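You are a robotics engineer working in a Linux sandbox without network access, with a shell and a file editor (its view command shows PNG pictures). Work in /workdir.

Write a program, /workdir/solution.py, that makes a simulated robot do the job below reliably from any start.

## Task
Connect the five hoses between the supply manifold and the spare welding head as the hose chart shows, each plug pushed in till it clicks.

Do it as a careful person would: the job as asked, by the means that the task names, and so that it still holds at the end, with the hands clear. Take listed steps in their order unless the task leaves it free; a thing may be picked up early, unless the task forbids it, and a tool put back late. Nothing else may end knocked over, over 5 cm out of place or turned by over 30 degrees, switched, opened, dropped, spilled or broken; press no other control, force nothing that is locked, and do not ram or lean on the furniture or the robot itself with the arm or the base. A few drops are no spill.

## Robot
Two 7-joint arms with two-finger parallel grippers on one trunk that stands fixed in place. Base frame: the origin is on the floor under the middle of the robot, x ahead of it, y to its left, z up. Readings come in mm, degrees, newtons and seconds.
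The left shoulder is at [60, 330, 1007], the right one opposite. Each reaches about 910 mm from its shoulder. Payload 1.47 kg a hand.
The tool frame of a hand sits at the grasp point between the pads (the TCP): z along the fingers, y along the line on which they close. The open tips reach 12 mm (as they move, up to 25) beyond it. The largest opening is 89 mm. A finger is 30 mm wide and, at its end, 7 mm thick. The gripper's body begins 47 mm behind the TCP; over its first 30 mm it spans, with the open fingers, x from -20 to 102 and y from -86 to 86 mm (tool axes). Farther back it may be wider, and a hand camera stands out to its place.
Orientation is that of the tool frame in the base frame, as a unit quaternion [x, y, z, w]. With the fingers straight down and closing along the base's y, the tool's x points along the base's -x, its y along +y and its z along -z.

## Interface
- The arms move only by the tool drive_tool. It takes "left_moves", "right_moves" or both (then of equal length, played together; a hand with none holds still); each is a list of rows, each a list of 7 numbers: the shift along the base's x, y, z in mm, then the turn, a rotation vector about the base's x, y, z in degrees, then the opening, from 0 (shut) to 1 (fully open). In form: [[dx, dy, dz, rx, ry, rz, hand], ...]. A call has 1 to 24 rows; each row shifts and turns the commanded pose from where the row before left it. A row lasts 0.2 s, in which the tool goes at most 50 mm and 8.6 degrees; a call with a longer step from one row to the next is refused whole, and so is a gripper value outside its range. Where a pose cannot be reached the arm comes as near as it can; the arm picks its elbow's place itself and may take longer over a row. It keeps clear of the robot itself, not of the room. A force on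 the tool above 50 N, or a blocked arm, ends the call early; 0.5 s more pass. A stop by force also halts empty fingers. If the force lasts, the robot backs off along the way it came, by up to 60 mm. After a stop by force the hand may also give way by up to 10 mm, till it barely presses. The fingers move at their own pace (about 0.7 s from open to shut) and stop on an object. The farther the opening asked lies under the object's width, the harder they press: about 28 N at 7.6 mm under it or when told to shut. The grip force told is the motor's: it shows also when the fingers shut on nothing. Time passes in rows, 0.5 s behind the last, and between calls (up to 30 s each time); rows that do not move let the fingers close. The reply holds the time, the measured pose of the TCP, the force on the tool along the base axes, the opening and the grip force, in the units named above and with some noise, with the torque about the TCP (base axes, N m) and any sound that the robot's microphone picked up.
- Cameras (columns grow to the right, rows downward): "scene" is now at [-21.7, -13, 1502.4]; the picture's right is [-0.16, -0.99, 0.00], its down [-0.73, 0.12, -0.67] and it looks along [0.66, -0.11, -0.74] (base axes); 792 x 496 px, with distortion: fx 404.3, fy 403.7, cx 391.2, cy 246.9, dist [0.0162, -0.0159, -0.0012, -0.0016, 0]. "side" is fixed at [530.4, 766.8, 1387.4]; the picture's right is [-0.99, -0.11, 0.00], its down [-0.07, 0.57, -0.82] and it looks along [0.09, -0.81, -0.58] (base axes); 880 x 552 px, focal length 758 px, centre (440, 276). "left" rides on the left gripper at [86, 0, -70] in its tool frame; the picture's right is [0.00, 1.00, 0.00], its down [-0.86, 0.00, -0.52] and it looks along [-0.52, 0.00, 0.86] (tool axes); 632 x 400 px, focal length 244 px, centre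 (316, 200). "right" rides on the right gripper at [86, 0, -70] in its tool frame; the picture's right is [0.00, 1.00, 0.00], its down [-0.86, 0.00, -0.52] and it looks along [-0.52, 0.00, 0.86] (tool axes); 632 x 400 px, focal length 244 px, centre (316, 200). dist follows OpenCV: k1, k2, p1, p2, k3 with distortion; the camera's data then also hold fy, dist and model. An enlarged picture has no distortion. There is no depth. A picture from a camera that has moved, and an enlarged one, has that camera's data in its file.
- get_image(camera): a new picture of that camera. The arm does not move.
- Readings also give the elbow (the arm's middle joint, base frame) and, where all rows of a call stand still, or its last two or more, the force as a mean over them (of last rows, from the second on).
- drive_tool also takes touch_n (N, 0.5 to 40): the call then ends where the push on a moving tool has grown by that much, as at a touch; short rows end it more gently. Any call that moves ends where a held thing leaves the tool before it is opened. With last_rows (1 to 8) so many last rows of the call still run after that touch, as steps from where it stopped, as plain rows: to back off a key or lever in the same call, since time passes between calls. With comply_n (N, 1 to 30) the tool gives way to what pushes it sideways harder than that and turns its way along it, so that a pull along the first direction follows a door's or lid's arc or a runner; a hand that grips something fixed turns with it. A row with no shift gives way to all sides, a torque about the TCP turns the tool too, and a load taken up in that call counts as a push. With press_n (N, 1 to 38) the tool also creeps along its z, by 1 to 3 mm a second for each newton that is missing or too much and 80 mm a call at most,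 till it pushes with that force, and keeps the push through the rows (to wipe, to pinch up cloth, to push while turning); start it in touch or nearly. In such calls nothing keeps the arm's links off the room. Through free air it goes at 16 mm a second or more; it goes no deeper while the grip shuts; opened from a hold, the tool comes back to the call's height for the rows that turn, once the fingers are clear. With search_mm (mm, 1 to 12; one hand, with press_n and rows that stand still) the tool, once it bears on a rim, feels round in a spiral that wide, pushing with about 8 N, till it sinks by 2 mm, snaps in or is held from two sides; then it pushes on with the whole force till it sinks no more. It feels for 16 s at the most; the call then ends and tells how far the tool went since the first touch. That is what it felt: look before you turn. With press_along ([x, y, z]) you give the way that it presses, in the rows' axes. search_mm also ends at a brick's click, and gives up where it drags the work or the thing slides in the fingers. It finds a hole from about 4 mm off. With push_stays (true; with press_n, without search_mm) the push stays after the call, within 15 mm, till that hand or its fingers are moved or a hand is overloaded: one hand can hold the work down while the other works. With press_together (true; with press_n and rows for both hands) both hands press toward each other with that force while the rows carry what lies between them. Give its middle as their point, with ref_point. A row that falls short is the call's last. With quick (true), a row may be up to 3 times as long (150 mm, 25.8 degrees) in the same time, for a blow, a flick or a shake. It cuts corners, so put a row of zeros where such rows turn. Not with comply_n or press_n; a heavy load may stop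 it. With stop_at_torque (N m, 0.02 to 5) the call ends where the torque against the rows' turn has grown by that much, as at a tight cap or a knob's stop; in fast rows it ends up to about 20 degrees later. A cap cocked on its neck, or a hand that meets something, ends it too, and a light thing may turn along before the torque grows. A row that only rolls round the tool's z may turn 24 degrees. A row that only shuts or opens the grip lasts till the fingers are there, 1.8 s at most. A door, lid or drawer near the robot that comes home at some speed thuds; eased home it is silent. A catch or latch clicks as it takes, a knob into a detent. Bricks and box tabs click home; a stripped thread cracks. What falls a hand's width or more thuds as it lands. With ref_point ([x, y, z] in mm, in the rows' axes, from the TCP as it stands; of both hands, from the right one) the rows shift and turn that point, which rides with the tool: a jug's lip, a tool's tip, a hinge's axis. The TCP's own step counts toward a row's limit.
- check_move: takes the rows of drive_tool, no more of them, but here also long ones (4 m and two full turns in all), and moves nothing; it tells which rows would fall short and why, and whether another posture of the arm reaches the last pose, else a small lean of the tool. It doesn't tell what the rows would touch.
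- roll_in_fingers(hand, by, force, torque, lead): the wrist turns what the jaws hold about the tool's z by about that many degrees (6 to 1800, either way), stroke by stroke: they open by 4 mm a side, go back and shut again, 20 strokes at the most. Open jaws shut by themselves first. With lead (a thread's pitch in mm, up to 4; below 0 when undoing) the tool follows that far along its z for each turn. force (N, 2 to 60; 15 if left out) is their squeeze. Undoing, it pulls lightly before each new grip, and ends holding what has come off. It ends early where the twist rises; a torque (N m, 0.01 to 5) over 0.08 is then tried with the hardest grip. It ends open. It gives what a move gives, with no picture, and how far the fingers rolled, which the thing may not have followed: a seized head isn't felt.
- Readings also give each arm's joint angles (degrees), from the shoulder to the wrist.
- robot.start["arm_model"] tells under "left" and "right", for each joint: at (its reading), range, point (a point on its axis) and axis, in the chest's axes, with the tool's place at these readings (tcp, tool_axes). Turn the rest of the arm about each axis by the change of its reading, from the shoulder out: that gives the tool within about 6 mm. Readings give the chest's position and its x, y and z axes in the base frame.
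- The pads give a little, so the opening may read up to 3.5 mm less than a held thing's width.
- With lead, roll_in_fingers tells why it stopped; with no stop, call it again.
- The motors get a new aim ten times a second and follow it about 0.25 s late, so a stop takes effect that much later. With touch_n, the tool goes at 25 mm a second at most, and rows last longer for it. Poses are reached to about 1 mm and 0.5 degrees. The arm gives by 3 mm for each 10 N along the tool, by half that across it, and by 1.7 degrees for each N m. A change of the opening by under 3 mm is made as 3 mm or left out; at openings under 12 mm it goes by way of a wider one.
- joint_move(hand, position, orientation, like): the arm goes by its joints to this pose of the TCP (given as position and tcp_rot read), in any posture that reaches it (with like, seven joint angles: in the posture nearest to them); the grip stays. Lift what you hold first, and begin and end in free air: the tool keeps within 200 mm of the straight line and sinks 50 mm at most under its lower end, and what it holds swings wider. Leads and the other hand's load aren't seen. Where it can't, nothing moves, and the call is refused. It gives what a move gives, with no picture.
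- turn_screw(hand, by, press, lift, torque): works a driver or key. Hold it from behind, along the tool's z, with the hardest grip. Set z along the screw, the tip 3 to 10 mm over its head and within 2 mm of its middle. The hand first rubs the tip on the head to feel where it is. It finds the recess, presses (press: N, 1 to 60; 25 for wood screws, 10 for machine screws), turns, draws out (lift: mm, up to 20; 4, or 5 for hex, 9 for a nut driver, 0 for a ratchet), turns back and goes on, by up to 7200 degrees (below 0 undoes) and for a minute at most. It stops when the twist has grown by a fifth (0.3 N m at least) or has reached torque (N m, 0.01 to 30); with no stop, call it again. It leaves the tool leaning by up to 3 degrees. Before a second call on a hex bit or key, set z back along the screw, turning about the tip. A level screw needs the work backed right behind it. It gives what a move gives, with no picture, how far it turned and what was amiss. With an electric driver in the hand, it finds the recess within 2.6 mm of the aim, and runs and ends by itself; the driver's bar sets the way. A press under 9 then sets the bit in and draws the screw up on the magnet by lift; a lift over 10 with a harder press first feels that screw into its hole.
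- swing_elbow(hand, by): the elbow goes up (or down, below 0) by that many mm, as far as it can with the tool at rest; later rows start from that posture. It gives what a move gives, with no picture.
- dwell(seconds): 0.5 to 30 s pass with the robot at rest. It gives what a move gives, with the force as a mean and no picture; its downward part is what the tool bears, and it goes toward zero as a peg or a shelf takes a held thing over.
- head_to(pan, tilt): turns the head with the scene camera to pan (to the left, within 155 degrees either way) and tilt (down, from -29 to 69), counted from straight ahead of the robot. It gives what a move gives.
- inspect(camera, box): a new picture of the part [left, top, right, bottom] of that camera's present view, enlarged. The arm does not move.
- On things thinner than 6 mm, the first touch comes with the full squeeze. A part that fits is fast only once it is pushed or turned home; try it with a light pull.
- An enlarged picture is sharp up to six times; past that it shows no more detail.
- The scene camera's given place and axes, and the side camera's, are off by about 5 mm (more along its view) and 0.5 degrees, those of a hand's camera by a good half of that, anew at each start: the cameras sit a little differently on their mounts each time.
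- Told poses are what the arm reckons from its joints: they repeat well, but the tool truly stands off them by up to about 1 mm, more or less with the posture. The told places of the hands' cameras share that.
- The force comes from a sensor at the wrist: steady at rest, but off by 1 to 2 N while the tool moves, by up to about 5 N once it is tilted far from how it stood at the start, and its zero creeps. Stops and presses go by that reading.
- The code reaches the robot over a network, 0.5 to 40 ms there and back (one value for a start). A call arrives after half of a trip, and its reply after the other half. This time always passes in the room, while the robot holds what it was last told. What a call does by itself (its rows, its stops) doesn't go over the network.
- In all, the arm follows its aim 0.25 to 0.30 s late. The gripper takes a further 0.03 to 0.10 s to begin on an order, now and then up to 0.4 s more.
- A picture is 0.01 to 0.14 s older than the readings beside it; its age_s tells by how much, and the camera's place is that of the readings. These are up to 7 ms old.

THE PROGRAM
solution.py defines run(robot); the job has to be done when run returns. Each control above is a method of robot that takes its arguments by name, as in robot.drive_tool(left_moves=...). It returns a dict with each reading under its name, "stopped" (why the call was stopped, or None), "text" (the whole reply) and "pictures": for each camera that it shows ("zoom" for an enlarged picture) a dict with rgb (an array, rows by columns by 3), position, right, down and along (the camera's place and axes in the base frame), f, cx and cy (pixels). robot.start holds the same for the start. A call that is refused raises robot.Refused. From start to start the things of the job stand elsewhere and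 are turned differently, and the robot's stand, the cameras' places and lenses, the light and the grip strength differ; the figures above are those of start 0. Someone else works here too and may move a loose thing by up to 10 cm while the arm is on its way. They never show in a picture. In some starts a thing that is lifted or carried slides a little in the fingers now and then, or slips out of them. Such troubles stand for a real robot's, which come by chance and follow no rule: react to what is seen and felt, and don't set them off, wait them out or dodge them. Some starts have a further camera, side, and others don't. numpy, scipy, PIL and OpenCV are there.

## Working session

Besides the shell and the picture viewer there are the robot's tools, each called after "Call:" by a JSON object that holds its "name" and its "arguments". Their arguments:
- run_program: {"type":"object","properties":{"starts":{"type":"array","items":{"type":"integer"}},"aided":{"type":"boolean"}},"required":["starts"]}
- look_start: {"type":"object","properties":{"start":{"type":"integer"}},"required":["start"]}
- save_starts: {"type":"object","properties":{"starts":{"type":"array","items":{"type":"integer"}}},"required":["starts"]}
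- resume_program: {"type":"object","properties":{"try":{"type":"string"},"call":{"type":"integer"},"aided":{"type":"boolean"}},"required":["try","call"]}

Start 0 reads:
clock: 0.0
left_position: [411.6, 211.1, 1024.4]
left_tcp_rot: [0.0, 1.0, 0.0, 0.0]
left_contact_force: [0.0, 0.0, 0.0]
left_ft_torque: [0.0, 0.0, 0.0]
left_finger_gap: 88.7
left_gripper_force: 0.1
left_joint angles: [82.9, -36.6, -50.1, 126.6, -27.7, 80.2, -135.8]
left_elbow: [82.2, 481.9, 1262.0]
right_position: [440.1, -144.3, 1036.1]
right_tcp_rot: [0.001, 1.0, 0.0, 0.0]
right_contact_force: [0.0, 0.0, 0.0]
right_ft_torque: [0.0, 0.0, 0.0]
right_finger_gap: 88.7
right_gripper_force: 0.0
right_joint angles: [84.3, -18.4, -50.9, 116.7, -14.7, 75.6, -141.3]
right_elbow: [95.0, -395.2, 1295.0]
chest position: [-0.1, -0.1, 1006.9]
chest axes: [[1.0, 0.0, 0.0], [0.0, 1.0, 0.0], [0.0, 0.0, 1.0]]
head pan, tilt: [-9.1, 47.9]
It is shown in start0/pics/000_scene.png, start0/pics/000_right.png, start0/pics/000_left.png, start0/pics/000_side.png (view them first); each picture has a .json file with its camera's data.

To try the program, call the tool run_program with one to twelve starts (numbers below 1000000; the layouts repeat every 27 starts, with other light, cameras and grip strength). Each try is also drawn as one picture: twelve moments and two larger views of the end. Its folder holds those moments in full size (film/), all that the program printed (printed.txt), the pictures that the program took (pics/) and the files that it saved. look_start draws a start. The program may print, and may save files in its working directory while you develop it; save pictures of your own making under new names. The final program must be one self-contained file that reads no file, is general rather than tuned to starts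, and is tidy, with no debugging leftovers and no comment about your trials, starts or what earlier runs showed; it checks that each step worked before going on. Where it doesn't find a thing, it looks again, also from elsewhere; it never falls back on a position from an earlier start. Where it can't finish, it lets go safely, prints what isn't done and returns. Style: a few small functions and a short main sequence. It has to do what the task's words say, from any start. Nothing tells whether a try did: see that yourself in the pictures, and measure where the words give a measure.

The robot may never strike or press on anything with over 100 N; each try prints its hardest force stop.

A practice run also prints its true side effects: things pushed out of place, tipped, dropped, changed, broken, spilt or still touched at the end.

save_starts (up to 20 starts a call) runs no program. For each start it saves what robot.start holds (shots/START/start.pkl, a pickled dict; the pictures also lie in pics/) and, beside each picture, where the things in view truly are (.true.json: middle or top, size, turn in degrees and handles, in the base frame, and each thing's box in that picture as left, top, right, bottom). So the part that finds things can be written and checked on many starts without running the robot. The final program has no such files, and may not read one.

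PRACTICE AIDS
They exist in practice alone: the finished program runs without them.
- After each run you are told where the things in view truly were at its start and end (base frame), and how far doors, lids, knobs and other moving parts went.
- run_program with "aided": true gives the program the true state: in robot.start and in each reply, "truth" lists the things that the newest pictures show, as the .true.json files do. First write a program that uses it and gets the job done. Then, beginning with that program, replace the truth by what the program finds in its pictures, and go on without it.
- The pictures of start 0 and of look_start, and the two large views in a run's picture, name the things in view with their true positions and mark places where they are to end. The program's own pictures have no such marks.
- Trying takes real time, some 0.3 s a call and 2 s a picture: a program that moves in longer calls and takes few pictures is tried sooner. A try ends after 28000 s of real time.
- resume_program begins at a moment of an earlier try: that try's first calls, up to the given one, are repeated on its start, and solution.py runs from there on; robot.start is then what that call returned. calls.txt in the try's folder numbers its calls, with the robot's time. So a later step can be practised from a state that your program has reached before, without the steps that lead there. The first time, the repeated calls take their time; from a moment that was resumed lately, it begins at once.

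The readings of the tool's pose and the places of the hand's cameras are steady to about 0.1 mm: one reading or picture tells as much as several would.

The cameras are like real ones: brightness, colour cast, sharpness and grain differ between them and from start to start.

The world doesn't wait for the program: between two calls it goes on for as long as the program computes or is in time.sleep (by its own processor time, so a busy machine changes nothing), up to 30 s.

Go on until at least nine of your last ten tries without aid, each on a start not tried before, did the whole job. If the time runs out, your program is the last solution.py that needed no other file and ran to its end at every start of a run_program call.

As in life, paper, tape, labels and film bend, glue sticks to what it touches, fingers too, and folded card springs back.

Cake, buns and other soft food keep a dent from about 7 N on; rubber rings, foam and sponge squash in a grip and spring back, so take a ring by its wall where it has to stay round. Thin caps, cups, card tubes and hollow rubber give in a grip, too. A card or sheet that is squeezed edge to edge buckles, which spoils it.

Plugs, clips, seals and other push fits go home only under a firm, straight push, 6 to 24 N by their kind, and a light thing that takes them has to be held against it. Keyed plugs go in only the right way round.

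```bash
cd /workdir; ls -laR . | head -50; for f in start0/pics/*.json; do echo $f; cat $f; echo; done; nproc; python3 -V; pip list 2>/dev/null
```

```text
.:
total 16
drwxr-xr-x  4 agent agent 4096 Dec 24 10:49 .
drwxr-xr-x 22 root  root  4096 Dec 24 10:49 ..
drwxr-xr-x  2 agent agent 4096 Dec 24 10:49 pics
drwxr-xr-x  3 agent agent 4096 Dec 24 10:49 start0

./pics:
total 8
drwxr-xr-x 2 agent agent 4096 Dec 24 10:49 .
drwxr-xr-x 4 agent agent 4096 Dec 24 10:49 ..

./start0:
total 12
drwxr-xr-x 3 agent agent 4096 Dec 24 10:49 .
drwxr-xr-x 4 agent agent 4096 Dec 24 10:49 ..
drwxr-xr-x 2 agent agent 4096 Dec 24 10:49 pics

./start0/pics:
total 1956
drwxr-xr-x 2 agent agent   4096 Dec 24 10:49 .
drwxr-xr-x 3 agent agent   4096 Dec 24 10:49 ..
-rw-r--r-- 1 agent agent    194 Jan  1  1970 000_left.json
-rw-r--r-- 1 agent agent 344890 Jan  1  1970 000_left.png
-rw-r--r-- 1 agent agent    196 Jan  1  1970 000_right.json
-rw-r--r-- 1 agent agent 308535 Jan  1  1970 000_right.png
-rw-r--r-- 1 agent agent    275 Jan  1  1970 000_scene.json
-rw-r--r-- 1 agent agent 600852 Jan  1  1970 000_scene.png
-rw-r--r-- 1 agent agent    197 Jan  1  1970 000_side.json
-rw-r--r-- 1 agent agent 716071 Jan  1  1970 000_side.png
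start0/pics/000_left.json
{"position": [325.1, 211.6, 1094.8], "right": [0.0015, 1.0, -0.0002], "down": [0.8555, -0.0012, 0.5178], "along": [0.5178, -0.001, -0.8555], "f": 244.2, "cx": 316.0, "cy": 200.0, "age_s": 0.024}
start0/pics/000_right.json
{"position": [355.0, -143.8, 1105.4], "right": [0.0024, 1.0, -0.0015], "down": [0.8558, -0.0013, 0.5175], "along": [0.5175, -0.0024, -0.8558], "f": 244.2, "cx": 316.0, "cy": 200.0, "age_s": 0.026}
start0/pics/000_scene.json
{"position": [-21.7, -13.0, 1502.4], "right": [-0.1588, -0.9873, 0.0], "down": [-0.732, 0.1177, -0.671], "along": [0.6625, -0.1065, -0.7414], "f": 404.3, "cx": 391.2, "cy": 246.9, "fy": 403.7, "dist": [0.0162, -0.0159, -0.0012, -0.0016, 0], "model": "radial", "age_s": 0.045}
start0/pics/000_side.json
{"position": [530.4, 766.8, 1387.4], "right": [-0.9936, -0.1129, 0.0], "down": [-0.0653, 0.5746, -0.8159], "along": [0.0921, -0.8106, -0.5783], "f": 758.3, "cx": 440.0, "cy": 276.0, "age_s": 0.078}
2
Python 3.13.15
```

View /workdir/start0/pics/000_scene.png

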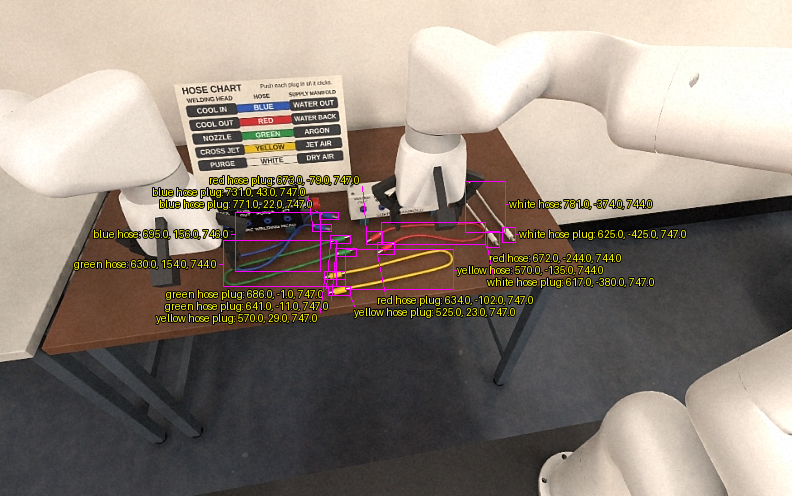

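View /workdir/start0/pics/000_right.png

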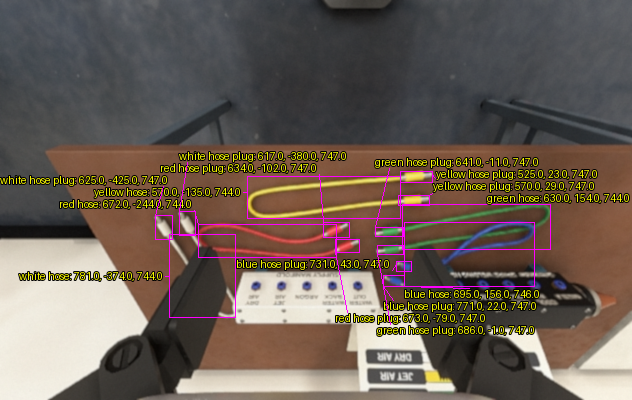

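View /workdir/start0/pics/000_left.png

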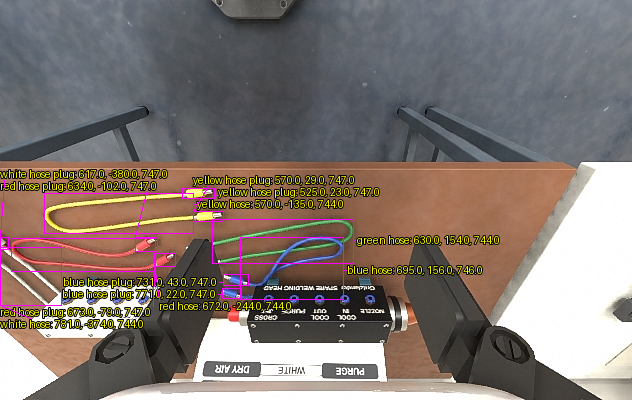

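View /workdir/start0/pics/000_side.png

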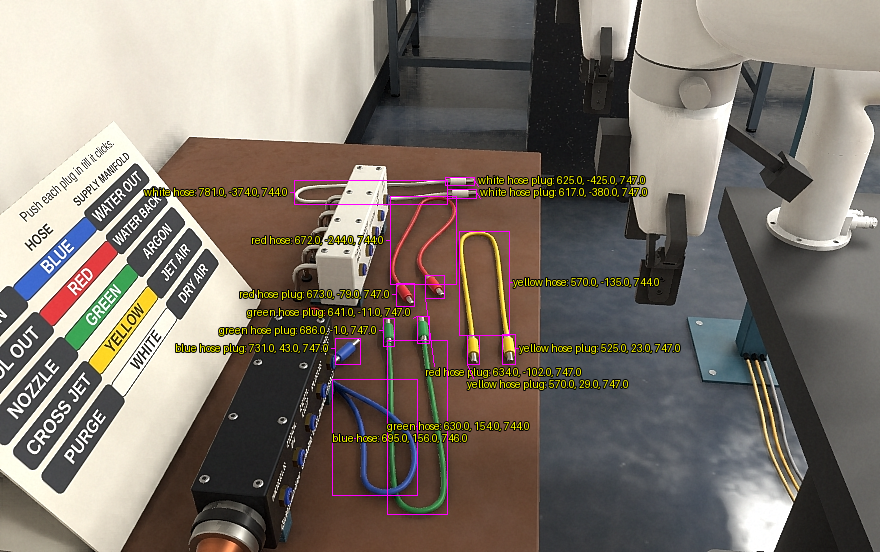

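Call:
{"name": "save_starts", "arguments": {"starts": [0,1,2,3,4,5,6,7,8,9,10,11,12,13]}}

```text
shots/0: start.pkl, pics/000_scene.true.json, pics/000_right.true.json, pics/000_left.true.json, pics/000_side.true.json
shots/1: start.pkl, pics/000_scene.true.json, pics/000_right.true.json, pics/000_left.true.json, pics/000_side.true.json
shots/2: start.pkl, pics/000_scene.true.json, pics/000_right.true.json, pics/000_left.true.json, pics/000_side.true.json
shots/3: start.pkl, pics/000_scene.true.json, pics/000_right.true.json, pics/000_left.true.json, pics/000_side.true.json
shots/4: start.pkl, pics/000_scene.true.json, pics/000_right.true.json, pics/000_left.true.json, pics/000_side.true.json
shots/5: start.pkl, pics/000_scene.true.json, pics/000_right.true.json, pics/000_left.true.json, pics/000_side.true.json
shots/6: start.pkl, pics/000_scene.true.json, pics/000_right.true.json, pics/000_left.true.json, pics/000_side.true.json
shots/7: start.pkl, pics/000_scene.true.json, pics/000_right.true.json, pics/000_left.true.json, pics/000_side.true.json
shots/8: start.pkl, pics/000_scene.true.json, pics/000_right.true.json, pics/000_left.true.json, pics/000_side.true.json
shots/9: start.pkl, pics/000_scene.true.json, pics/000_right.true.json, pics/000_left.true.json, pics/000_side.true.json
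shots/10: start.pkl, pics/000_scene.true.json, pics/000_right.true.json, pics/000_left.true.json, pics/000_side.true.json
shots/11: start.pkl, pics/000_scene.true.json, pics/000_right.true.json, pics/000_left.true.json, pics/000_side.true.json
shots/12: start.pkl, pics/000_scene.true.json, pics/000_right.true.json, pics/000_left.true.json, pics/000_side.true.json
shots/13: start.pkl, pics/000_scene.true.json, pics/000_right.true.json, pics/000_left.true.json, pics/000_side.true.json
```

```bash
cd /workdir; ls shots/0 shots/0/pics; cat shots/0/pics/000_scene.true.json; echo; python3 -c "
import pickle
d=pickle.load(open('shots/0/start.pkl','rb'))
for k,v in d.items():
    if k=='pictures':
        for c,p in v.items(): print(c,{a:(b if a!='rgb' else b.shape) for a,b in p.items()})
    else: print(k,':',v)
"; python3 -c "
import numpy,scipy,PIL,cv2;print(numpy.__version__,scipy.__version__,PIL.__version__,cv2.__version__)"; fc-list | head; free -g
```

```text
shots/0:
pics
start.pkl

shots/0/pics:
000_left.json
000_left.png
000_left.true.json
000_right.json
000_right.png
000_right.true.json
000_scene.json
000_scene.png
000_scene.true.json
000_side.json
000_side.png
000_side.true.json
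{"time_s": 0.0, "things": [{"name": "blue hose", "centre": [695.0, 156.0, 746.0], "corners": [[647.0, 262.0, 748.0], [620.0, 234.0, 749.0], [784.0, 46.0, 747.0], [789.0, 59.0, 747.0]], "top_z": 750.0, "box": [235, 212, 320, 271]}, {"name": "blue hose plug", "centre": [771.0, 22.0, 747.0], "size": [14.0, 14.0, 42.0], "yaw": -30.0, "tilt": 90, "foot_top_z": [740.0, 754.0], "box": [319, 212, 338, 219]}, {"name": "blue hose plug", "centre": [731.0, 43.0, 747.0], "size": [14.0, 14.0, 42.0], "yaw": 149.0, "tilt": 90, "foot_top_z": [740.0, 754.0], "box": [312, 224, 331, 231]}, {"name": "red hose", "centre": [672.0, -244.0, 744.0], "corners": [[647.0, -126.0, 747.0], [639.0, -357.0, 743.0], [677.0, -360.0, 743.0], [687.0, -102.0, 747.0]], "top_z": 747.0, "box": [381, 222, 485, 244]}, {"name": "red hose plug", "centre": [634.0, -102.0, 747.0], "size": [14.0, 14.0, 42.0], "yaw": -150.0, "tilt": 90, "foot_top_z": [740.0, 754.0], "box": [377, 242, 394, 254]}, {"name": "red hose plug", "centre": [673.0, -79.0, 747.0], "size": [14.0, 14.0, 42.0], "yaw": 37.0, "tilt": 90, "foot_top_z": [740.0, 754.0], "box": [366, 231, 382, 244]}, {"name": "green hose", "centre": [630.0, 154.0, 744.0], "corners": [[622.0, 275.0, 743.0], [590.0, 268.0, 743.0], [635.0, 16.0, 747.0], [680.0, 25.0, 747.0]], "top_z": 747.0, "box": [223, 240, 336, 286]}, {"name": "green hose plug", "centre": [686.0, -1.0, 747.0], "size": [14.0, 14.0, 42.0], "yaw": -36.0, "tilt": 90, "foot_top_z": [740.0, 754.0], "box": [330, 235, 350, 243]}, {"name": "green hose plug", "centre": [641.0, -11.0, 747.0], "size": [14.0, 14.0, 42.0], "yaw": -126.0, "tilt": 90, "foot_top_z": [740.0, 754.0], "box": [335, 248, 356, 256]}, {"name": "yellow hose", "centre": [570.0, -135.0, 744.0], "corners": [[574.0, 3.0, 747.0], [528.0, -4.0, 747.0],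 [570.0, -257.0, 743.0], [602.0, -252.0, 743.0]], "top_z": 747.0, "box": [345, 249, 453, 289]}, {"name": "yellow hose plug", "centre": [525.0, 23.0, 747.0], "size": [14.0, 14.0, 42.0], "yaw": 48.0, "tilt": 90, "foot_top_z": [740.0, 754.0], "box": [328, 286, 350, 295]}, {"name": "yellow hose plug", "centre": [570.0, 29.0, 747.0], "size": [14.0, 14.0, 42.0], "yaw": 151.0, "tilt": 90, "foot_top_z": [740.0, 754.0], "box": [324, 271, 345, 279]}, {"name": "white hose", "centre": [781.0, -374.0, 744.0], "corners": [[897.0, -337.0, 743.0], [643.0, -375.0, 747.0], [651.0, -421.0, 747.0], [903.0, -369.0, 743.0]], "top_z": 747.0, "box": [465, 181, 505, 232]}, {"name": "white hose plug", "centre": [625.0, -425.0, 747.0], "size": [14.0, 14.0, 42.0], "yaw": -92.0, "tilt": 90, "foot_top_z": [740.0, 754.0], "box": [502, 227, 515, 242]}, {"name": "white hose plug", "centre": [617.0, -380.0, 747.0], "size": [14.0, 14.0, 42.0], "yaw": 100.0, "tilt": 90, "foot_top_z": [740.0, 754.0], "box": [487, 231, 499, 247]}]}
stopped : None
text : clock: 0.0
left_position: [411.6, 211.1, 1024.4]
left_tcp_rot: [0.0, 1.0, 0.0, 0.0]
left_contact_force: [0.0, 0.0, 0.0]
left_ft_torque: [0.0, 0.0, 0.0]
left_finger_gap: 88.7
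left_gripper_force: 0.1
left_joint angles: [82.9, -36.6, -50.1, 126.6, -27.7, 80.2, -135.8]
left_elbow: [82.2, 481.9, 1262.0]
right_position: [440.1, -144.3, 1036.1]
right_tcp_rot: [0.001, 1.0, 0.0, 0.0]
right_contact_force: [0.0, 0.0, 0.0]
right_ft_torque: [0.0, 0.0, 0.0]
right_finger_gap: 88.7
right_gripper_force: 0.0
right_joint angles: [84.3, -18.4, -50.9, 116.7, -14.7, 75.6, -141.3]
right_elbow: [95.0, -395.2, 1295.0]
chest position: [-0.1, -0.1, 1006.9]
chest axes: [[1.0, 0.0, 0.0], [0.0, 1.0, 0.0], [0.0, 0.0, 1.0]]
head pan, tilt: [-9.1, 47.9]
clock : 0.0
left_position : [411.6, 211.1, 1024.4]
left_tcp_rot : [0.0, 1.0, 0.0, 0.0]
left_contact_force : [0.0, 0.0, 0.0]
left_ft_torque : [0.0, 0.0, 0.0]
left_finger_gap : 88.7
left_gripper_force : 0.1
left_joint angles : [82.9, -36.6, -50.1, 126.6, -27.7, 80.2, -135.8]
left_elbow : [82.2, 481.9, 1262.0]
right_position : [440.1, -144.3, 1036.1]
right_tcp_rot : [0.001, 1.0, 0.0, 0.0]
right_contact_force : [0.0, 0.0, 0.0]
right_ft_torque : [0.0, 0.0, 0.0]
right_finger_gap : 88.7
right_gripper_force : 0.0
right_joint angles : [84.3, -18.4, -50.9, 116.7, -14.7, 75.6, -141.3]
right_elbow : [95.0, -395.2, 1295.0]
chest position : [-0.1, -0.1, 1006.9]
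chest axes : [[1.0, 0.0, 0.0], [0.0, 1.0, 0.0], [0.0, 0.0, 1.0]]
head pan, tilt : [-9.1, 47.9]
scene {'position': array([ -21.7,  -13. , 1502.4]), 'right': array([-0.1588, -0.9873,  0.    ]), 'down': array([-0.732 ,  0.1177, -0.671 ]), 'along': array([ 0.6625, -0.1065, -0.7414]), 'f': 404.3, 'cx': 391.2, 'cy': 246.9, 'fy': 403.7, 'dist': array([ 0.0162, -0.0159, -0.0012, -0.0016,  0.    ]), 'model': 'radial', 'age_s': 0.045, 'rgb': (496, 792, 3)}
right {'position': array([ 355. , -143.8, 1105.4]), 'right': array([ 0.0024,  1.    , -0.0015]), 'down': array([ 0.8558, -0.0013,  0.5175]), 'along': array([ 0.5175, -0.0024, -0.8558]), 'f': 244.2, 'cx': 316.0, 'cy': 200.0, 'age_s': 0.026, 'rgb': (400, 632, 3)}
left {'position': array([ 325.1,  211.6, 1094.8]), 'right': array([ 1.5e-03,  1.0e+00, -2.0e-04]), 'down': array([ 0.8555, -0.0012,  0.5178]), 'along': array([ 0.5178, -0.001 , -0.8555]), 'f': 244.2, 'cx': 316.0, 'cy': 200.0, 'age_s': 0.024, 'rgb': (400, 632, 3)}
side {'position': array([ 530.4,  766.8, 1387.4]), 'right': array([-0.9936, -0.1129,  0.    ]), 'down': array([-0.0653,  0.5746, -0.8159]), 'along': array([ 0.0921, -0.8106, -0.5783]), 'f': 758.3, 'cx': 440.0, 'cy': 276.0, 'age_s': 0.078, 'rgb': (552, 880, 3)}
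arm_model : {'left': {'at': [82.92, -36.64, -50.09, 126.56, -27.75, 80.2, -135.78], 'range': [[-175.0, 175.0], [-116.0, 118.0], [-175.0, 175.0], [-3.0, 181.0], [-175.0, 175.0], [-95.0, 178.0], [-175.0, 175.0]], 'point': [[60.0, 330.0, 0.0], [60.0, 330.0, 0.0], [38.4, 503.5, 235.1], [81.7, 481.7, 255.2], [357.1, 264.0, 264.4], [357.1, 264.0, 264.4], [411.6, 211.1, 167.4]], 'axis': [[0.0, 0.0, -1.0], [0.9924, 0.1233, 0.0], [0.0736, -0.5923, -0.8024], [0.5608, 0.6899, -0.4578], [-0.7062, 0.6872, 0.1704], [0.6975, 0.7166, 0.001], [-0.0006, -0.0008, 1.0]], 'slides': [False, False, False, False, False, False, False], 'tcp': [411.7, 211.2, 17.6], 'tool_axes': [[-1.0, 0.0001, -0.0006], [0.0001, 1.0, 0.0008], [0.0006, 0.0008, -1.0]]}, 'right': {'at': [84.33, -18.39, -50.94, 116.68, -14.68, 75.62, -141.34], 'range': [[-175.0, 175.0], [-116.0, 118.0], [-175.0, 175.0], [-3.0, 181.0], [-175.0, 175.0], [-95.0, 178.0], [-175.0, 175.0]], 'point': [[60.0, -330.0, 0.0], [60.0, -330.0, 0.0], [50.9, -422.0, 278.0], [94.5, -394.8, 288.5], [380.7, -191.6, 276.0], [380.7, -191.6, 276.0], [440.1, -144.2, 179.0]], 'axis': [[0.0, 0.0, 1.0], [-0.9951, 0.0989, 0.0], [-0.0312, -0.314, 0.9489], [-0.5542, 0.7955, 0.245], [0.7572, 0.6041, -0.2484], [-0.6237, 0.7816, -0.0005], [0.0003, -0.0004, -1.0]], 'slides': [False, False, False, False, False, False, False], 'tcp': [440.1, -144.3, 29.2], 'tool_axes': [[-1.0, 0.0013, -0.0003], [0.0013, 1.0, -0.0004], [0.0003, -0.0004, -1.0]]}}
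2.3.5 1.16.1 12.3.0 4.12.0
               total        used        free      shared  buff/cache   available
Mem:               3           0           3           0           0           3
Swap:              0           0           0bash: fc-list: command not found
```

```bash
cd /workdir; mkdir -p tmp; cat > tools_m.py <<'E'
import cv2,numpy as np
def montage(files,out,cols=2,scale=1.0,crop=None):
    ims=[cv2.imread(f) if isinstance(f,str) else f for f in files]
    if crop: ims=[i[crop[1]:crop[3],crop[0]:crop[2]] for i in ims]
    if scale!=1: ims=[cv2.resize(i,None,fx=scale,fy=scale,interpolation=cv2.INTER_AREA if scale<1 else cv2.INTER_CUBIC) for i in ims]
    h=max(i.shape[0] for i in ims);w=max(i.shape[1] for i in ims)
    rows=(len(ims)+cols-1)//cols
    M=np.zeros((rows*h,cols*w,3),np.uint8)
    for k,i in enumerate(ims):
        M[k//cols*h:k//cols*h+i.shape[0],k%cols*w:k%cols*w+i.shape[1]]=i
    cv2.imwrite(out,M)
E
python3 -c "
from tools_m import *
montage([f'shots/{i}/pics/000_scene.png' for i in range(0,6)],'tmp/a.png')
montage([f'shots/{i}/pics/000_scene.png' for i in range(6,12)],'tmp/b.png')
"
```

```text
(no output)
```

View /workdir/tmp/a.png

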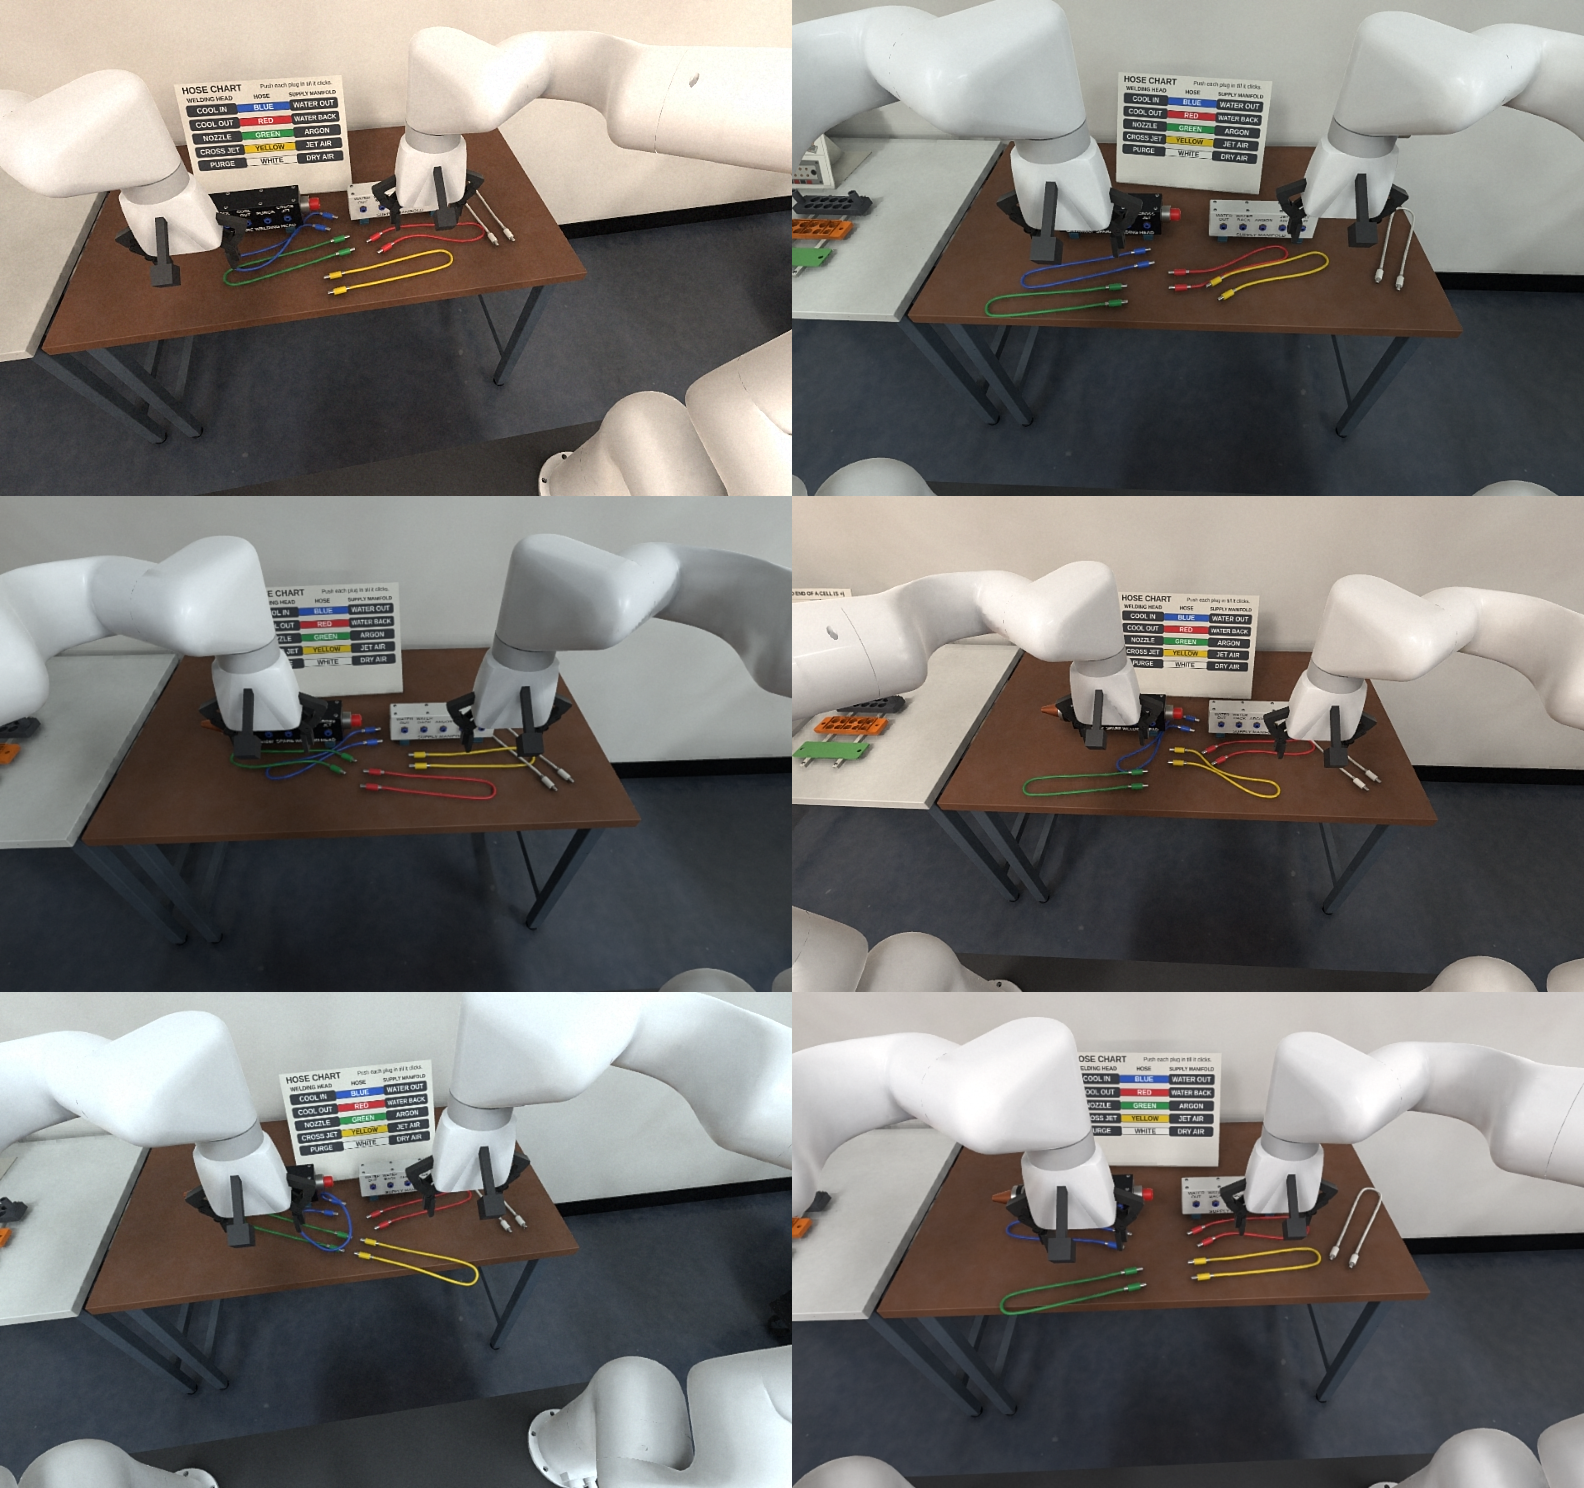

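View /workdir/tmp/b.png

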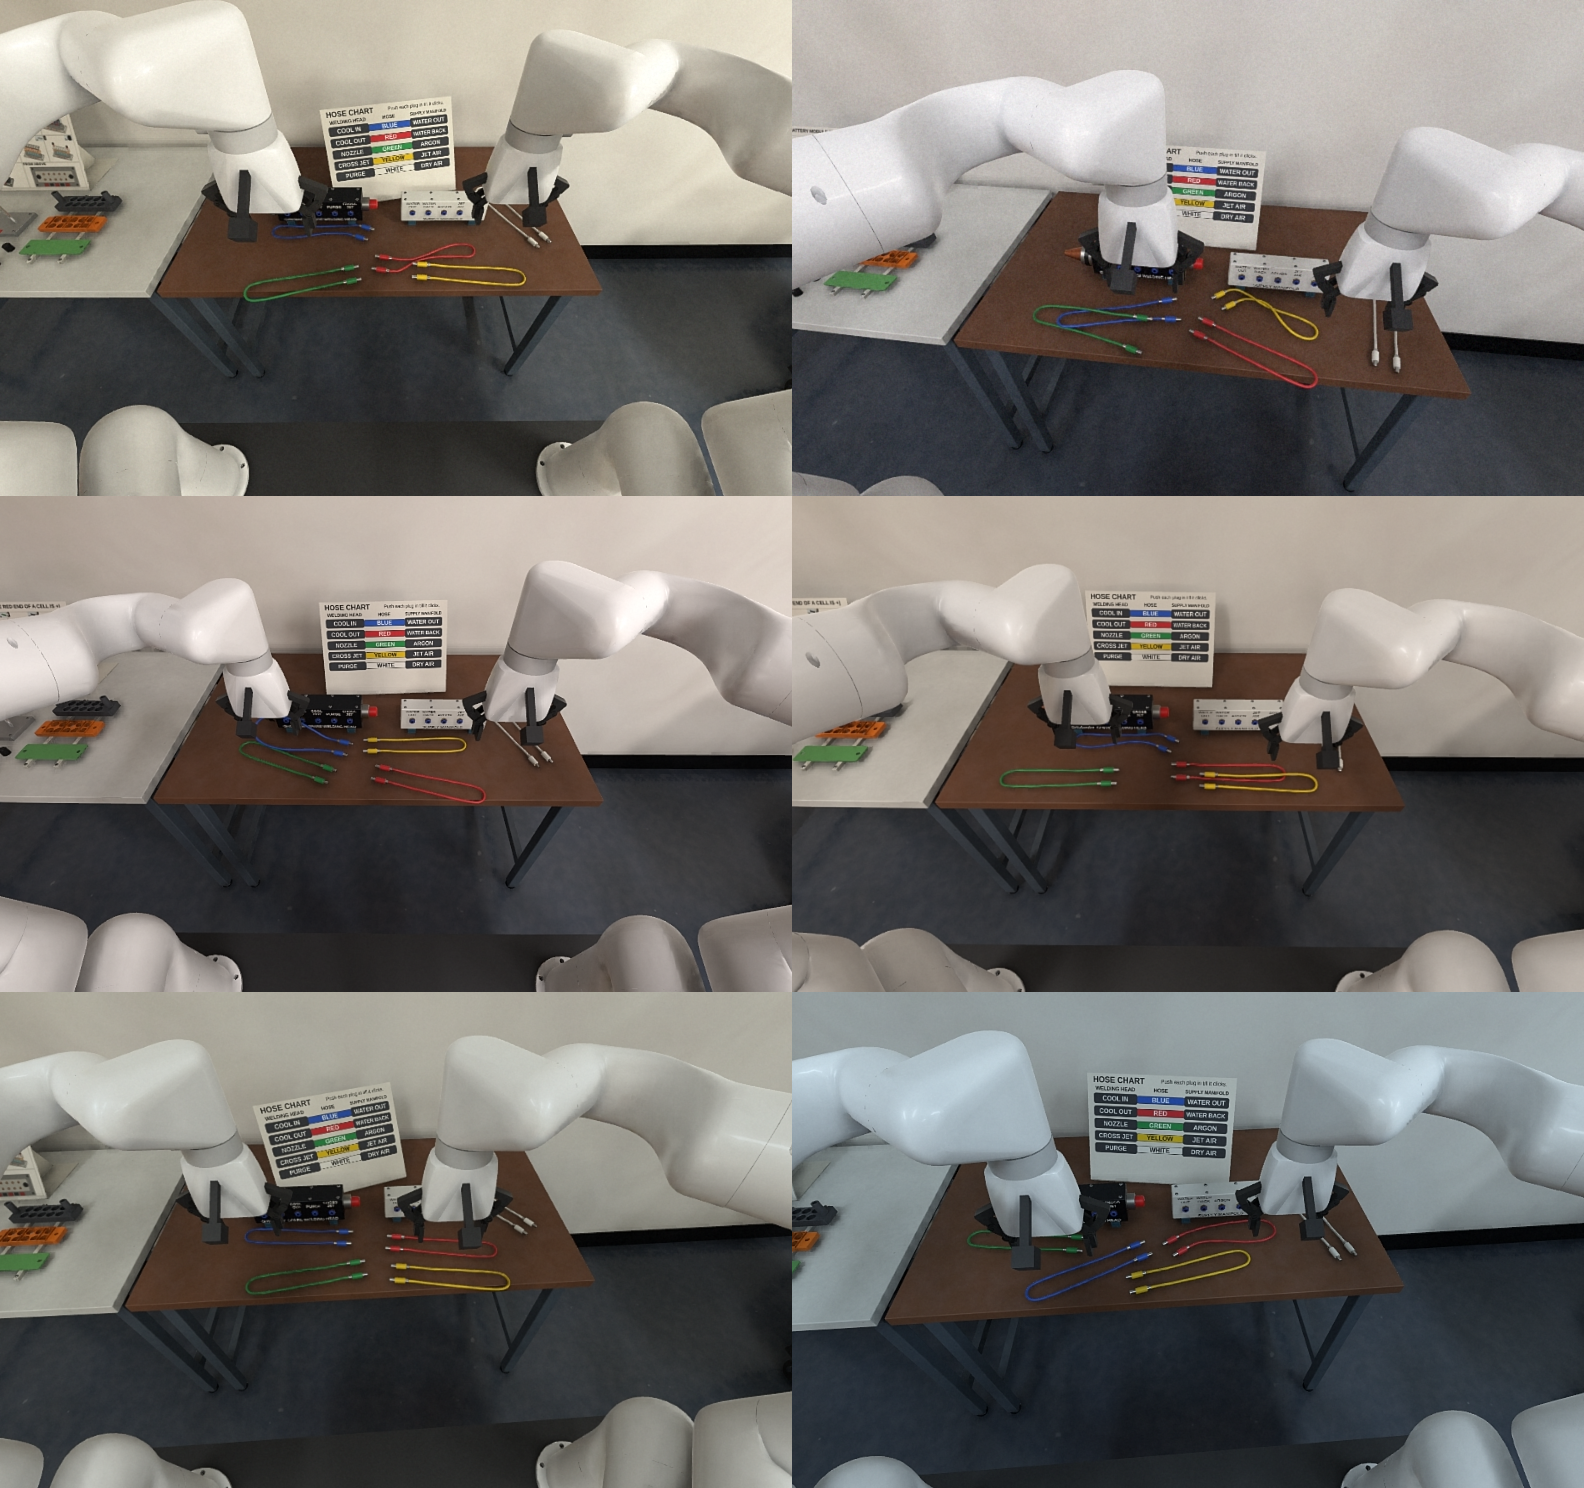

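```bash
cd /workdir; python3 -c "
from tools_m import *
ims=[cv2.rotate(cv2.imread(f'shots/{i}/pics/000_left.png')[200:400,130:500],cv2.ROTATE_180) for i in range(0,12)]
montage(ims,'tmp/a.png',cols=3,scale=1.4)
"
python3 - <<'E'
import json,glob
for s in range(14):
    T={}
    for f in glob.glob(f'/workdir/shots/{s}/pics/*.true.json'):
        for t in json.load(open(f))['things']:
            T[(t['name'],tuple(t['centre']))]=t
    print(s,len(T), sorted(set(k[0] for k in T if 'hose' not in k[0])), ' | '.join(f"{k[0][0]}{k[1][0]:.0f},{k[1][1]:.0f},{k[1][2]:.0f}" for k in sorted(T) if 'plug' in k[0]))
E
```

```text
0 15 [] b731,43,747 | b771,22,747 | g641,-11,747 | g686,-1,747 | r634,-102,747 | r673,-79,747 | w617,-380,747 | w625,-425,747 | y525,23,747 | y570,29,747
1 15 [] b646,122,747 | b690,135,747 | g529,172,747 | g575,179,747 | r576,41,747 | r622,46,747 | w604,-469,747 | w624,-428,747 | y556,-67,747 | y594,-40,747
2 15 [] b742,11,747 | b788,16,747 | g649,100,747 | g688,74,747 | r595,25,747 | r641,18,747 | w585,-395,747 | w608,-442,747 | y655,-93,747 | y692,-93,747
3 15 [] b759,28,747 | b803,14,747 | g551,141,747 | g597,146,747 | r641,-57,747 | r679,-31,747 | w576,-414,747 | w602,-452,747 | y631,55,747 | y677,54,747
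4 15 [] b693,58,750 | b735,35,747 | g568,48,747 | g609,26,747 | r629,-72,747 | r672,-55,747 | w575,-404,747 | w585,-448,747 | y539,-13,747 | y581,-32,747
5 15 [] b645,132,747 | b688,116,747 | g523,78,747 | g568,88,747 | r647,-81,747 | r687,-58,747 | w573,-421,747 | w598,-382,747 | y543,-64,747 | y589,-59,747
6 15 [] b673,90,747 | b716,74,747 | g515,103,747 | g560,113,747 | r552,36,747 | r597,28,747 | w649,-428,747 | w671,-468,747 | y525,-76,747 | y571,-80,747
7 15 [] b607,106,747 | b671,125,747 | g503,184,747 | g597,177,753 | r568,41,747 | r610,22,747 | w534,-423,747 | w546,-379,747 | y667,-33,747 | y703,-4,747
8 15 [] b640,147,747 | b685,135,747 | g540,190,747 | g583,172,747 | r545,35,747 | r589,23,747 | w612,-418,747 | w630,-460,747 | y651,62,747 | y697,63,747
9 15 [] b666,52,747 | b706,29,747 | g543,195,747 | g589,196,747 | r565,11,747 | r611,10,747 | w611,-436,747 | w623,-392,747 | y537,-65,747 | y577,-67,747
10 15 [] b651,92,747 | b697,87,747 | g536,48,747 | g581,54,747 | r623,-45,747 | r669,-52,747 | w668,-426,747 | w695,-463,747 | y514,-50,747 | y560,-57,747
11 15 [] b618,48,747 | b661,67,747 | g652,226,747 | g697,219,747 | r626,-41,747 | r665,-17,747 | w588,-434,747 | w600,-478,747 | y515,63,747 | y560,73,747
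12 15 [] b663,55,747 | b705,36,747 | g514,231,747 | g558,246,747 | r517,21,747 | r563,16,747 | w620,-389,747 | w625,-435,747 | y592,-120,747 | y638,-122,747
13 15 [] b649,135,747 | b695,131,747 | g540,44,747 | g586,38,747 | r671,25,747 | r716,16,747 | w560,-389,747 | w564,-434,747 | y582,-32,747 | y627,-42,747
```

View /workdir/tmp/a.png

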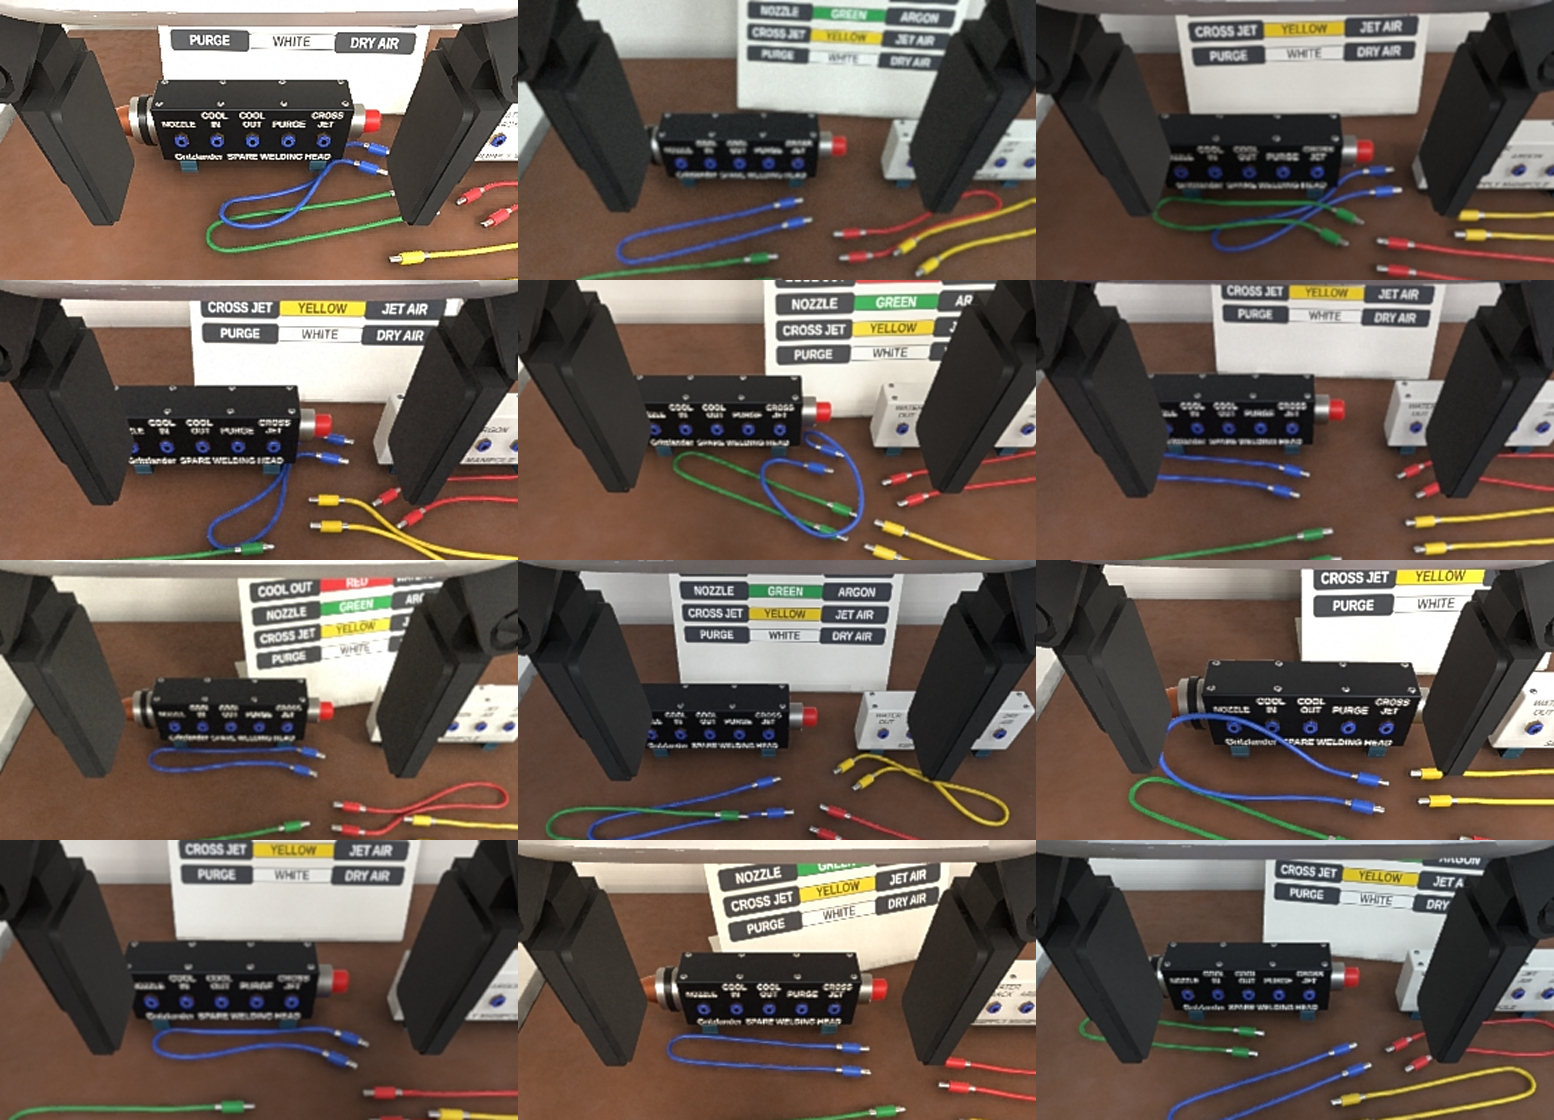

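Call:
{"name": "save_starts", "arguments": {"starts": [14,15,16,17,18,19,20,21,22,23,24,25,26]}}

```text
shots/14: start.pkl, pics/000_scene.true.json, pics/000_right.true.json, pics/000_left.true.json, pics/000_side.true.json
shots/15: start.pkl, pics/000_scene.true.json, pics/000_right.true.json, pics/000_left.true.json, pics/000_side.true.json
shots/16: start.pkl, pics/000_scene.true.json, pics/000_right.true.json, pics/000_left.true.json, pics/000_side.true.json
shots/17: start.pkl, pics/000_scene.true.json, pics/000_right.true.json, pics/000_left.true.json, pics/000_side.true.json
shots/18: start.pkl, pics/000_scene.true.json, pics/000_right.true.json, pics/000_left.true.json, pics/000_side.true.json
shots/19: start.pkl, pics/000_scene.true.json, pics/000_right.true.json, pics/000_left.true.json, pics/000_side.true.json
shots/20: start.pkl, pics/000_scene.true.json, pics/000_right.true.json, pics/000_left.true.json, pics/000_side.true.json
shots/21: start.pkl, pics/000_scene.true.json, pics/000_right.true.json, pics/000_left.true.json, pics/000_side.true.json
shots/22: start.pkl, pics/000_scene.true.json, pics/000_right.true.json, pics/000_left.true.json, pics/000_side.true.json
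shots/23: start.pkl, pics/000_scene.true.json, pics/000_right.true.json, pics/000_left.true.json, pics/000_side.true.json
shots/24: start.pkl, pics/000_scene.true.json, pics/000_right.true.json, pics/000_left.true.json, pics/000_side.true.json
shots/25: start.pkl, pics/000_scene.true.json, pics/000_right.true.json, pics/000_left.true.json, pics/000_side.true.json
shots/26: start.pkl, pics/000_scene.true.json, pics/000_right.true.json, pics/000_left.true.json, pics/000_side.true.json
```

```bash
cd /workdir; cat > solution.py <<'E'
import numpy as np, pickle
from scipy.spatial.transform import Rotation as Rot
DOWN=Rot.from_quat([0,1,0,0])
class S: pass
def move(robot,st,hand,p,R,g=1.0):
    while True:
        p0=np.array(st[hand+'_position']);R0=Rot.from_quat(st[hand+'_tcp_rot'])
        d=np.array(p)-p0; rv=(R*R0.inv()).as_rotvec(degrees=True)
        n=int(max(1,np.ceil(np.linalg.norm(d)/40),np.ceil(np.linalg.norm(rv)/8)))
        rows=[[*(d/n),*(rv/n),g]]*min(n,24)
        r=robot.drive_tool(**{hand+'_moves':[list(map(float,x)) for x in rows]})
        st.update(r)
        if n<=24: break
    print(r['text'], list(r['pictures']))
    return r
def run(robot):
    st=dict(robot.start)
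    log=[]
    def pic(c):
        r=robot.get_image(camera=c); log.append(r); return r
    def zoom(c,b):
        r=robot.inspect(camera=c,box=b); log.append(r); print(r['text']);print({k:(v if k!='rgb' else v.shape) for k,v in r['pictures']['zoom'].items()}); return r
    move(robot,st,'left',[400,420,1000],DOWN)
    move(robot,st,'right',[400,-420,1000],DOWN)
    pic('scene')
    zoom('scene',[160,150,360,275])
    zoom('scene',[330,150,530,275])
    move(robot,st,'left',[640,180,850],DOWN)
    pic('left')
    zoom('left',[216,200,416,325])
    move(robot,st,'left',[660,180,810],Rot.from_euler('y',-30,degrees=True)*DOWN)
    pic('left')
    zoom('left',[216,130,416,255])
    move(robot,st,'right',[560,-100,830],DOWN)
    pic('right')
    move(robot,st,'right',[560,-150,850],Rot.from_euler('z',90,degrees=True)*DOWN)
    pic('right')
    pic('side')
    pickle.dump(log,open('log.pkl','wb'))
E
```

```text
(no output)
```

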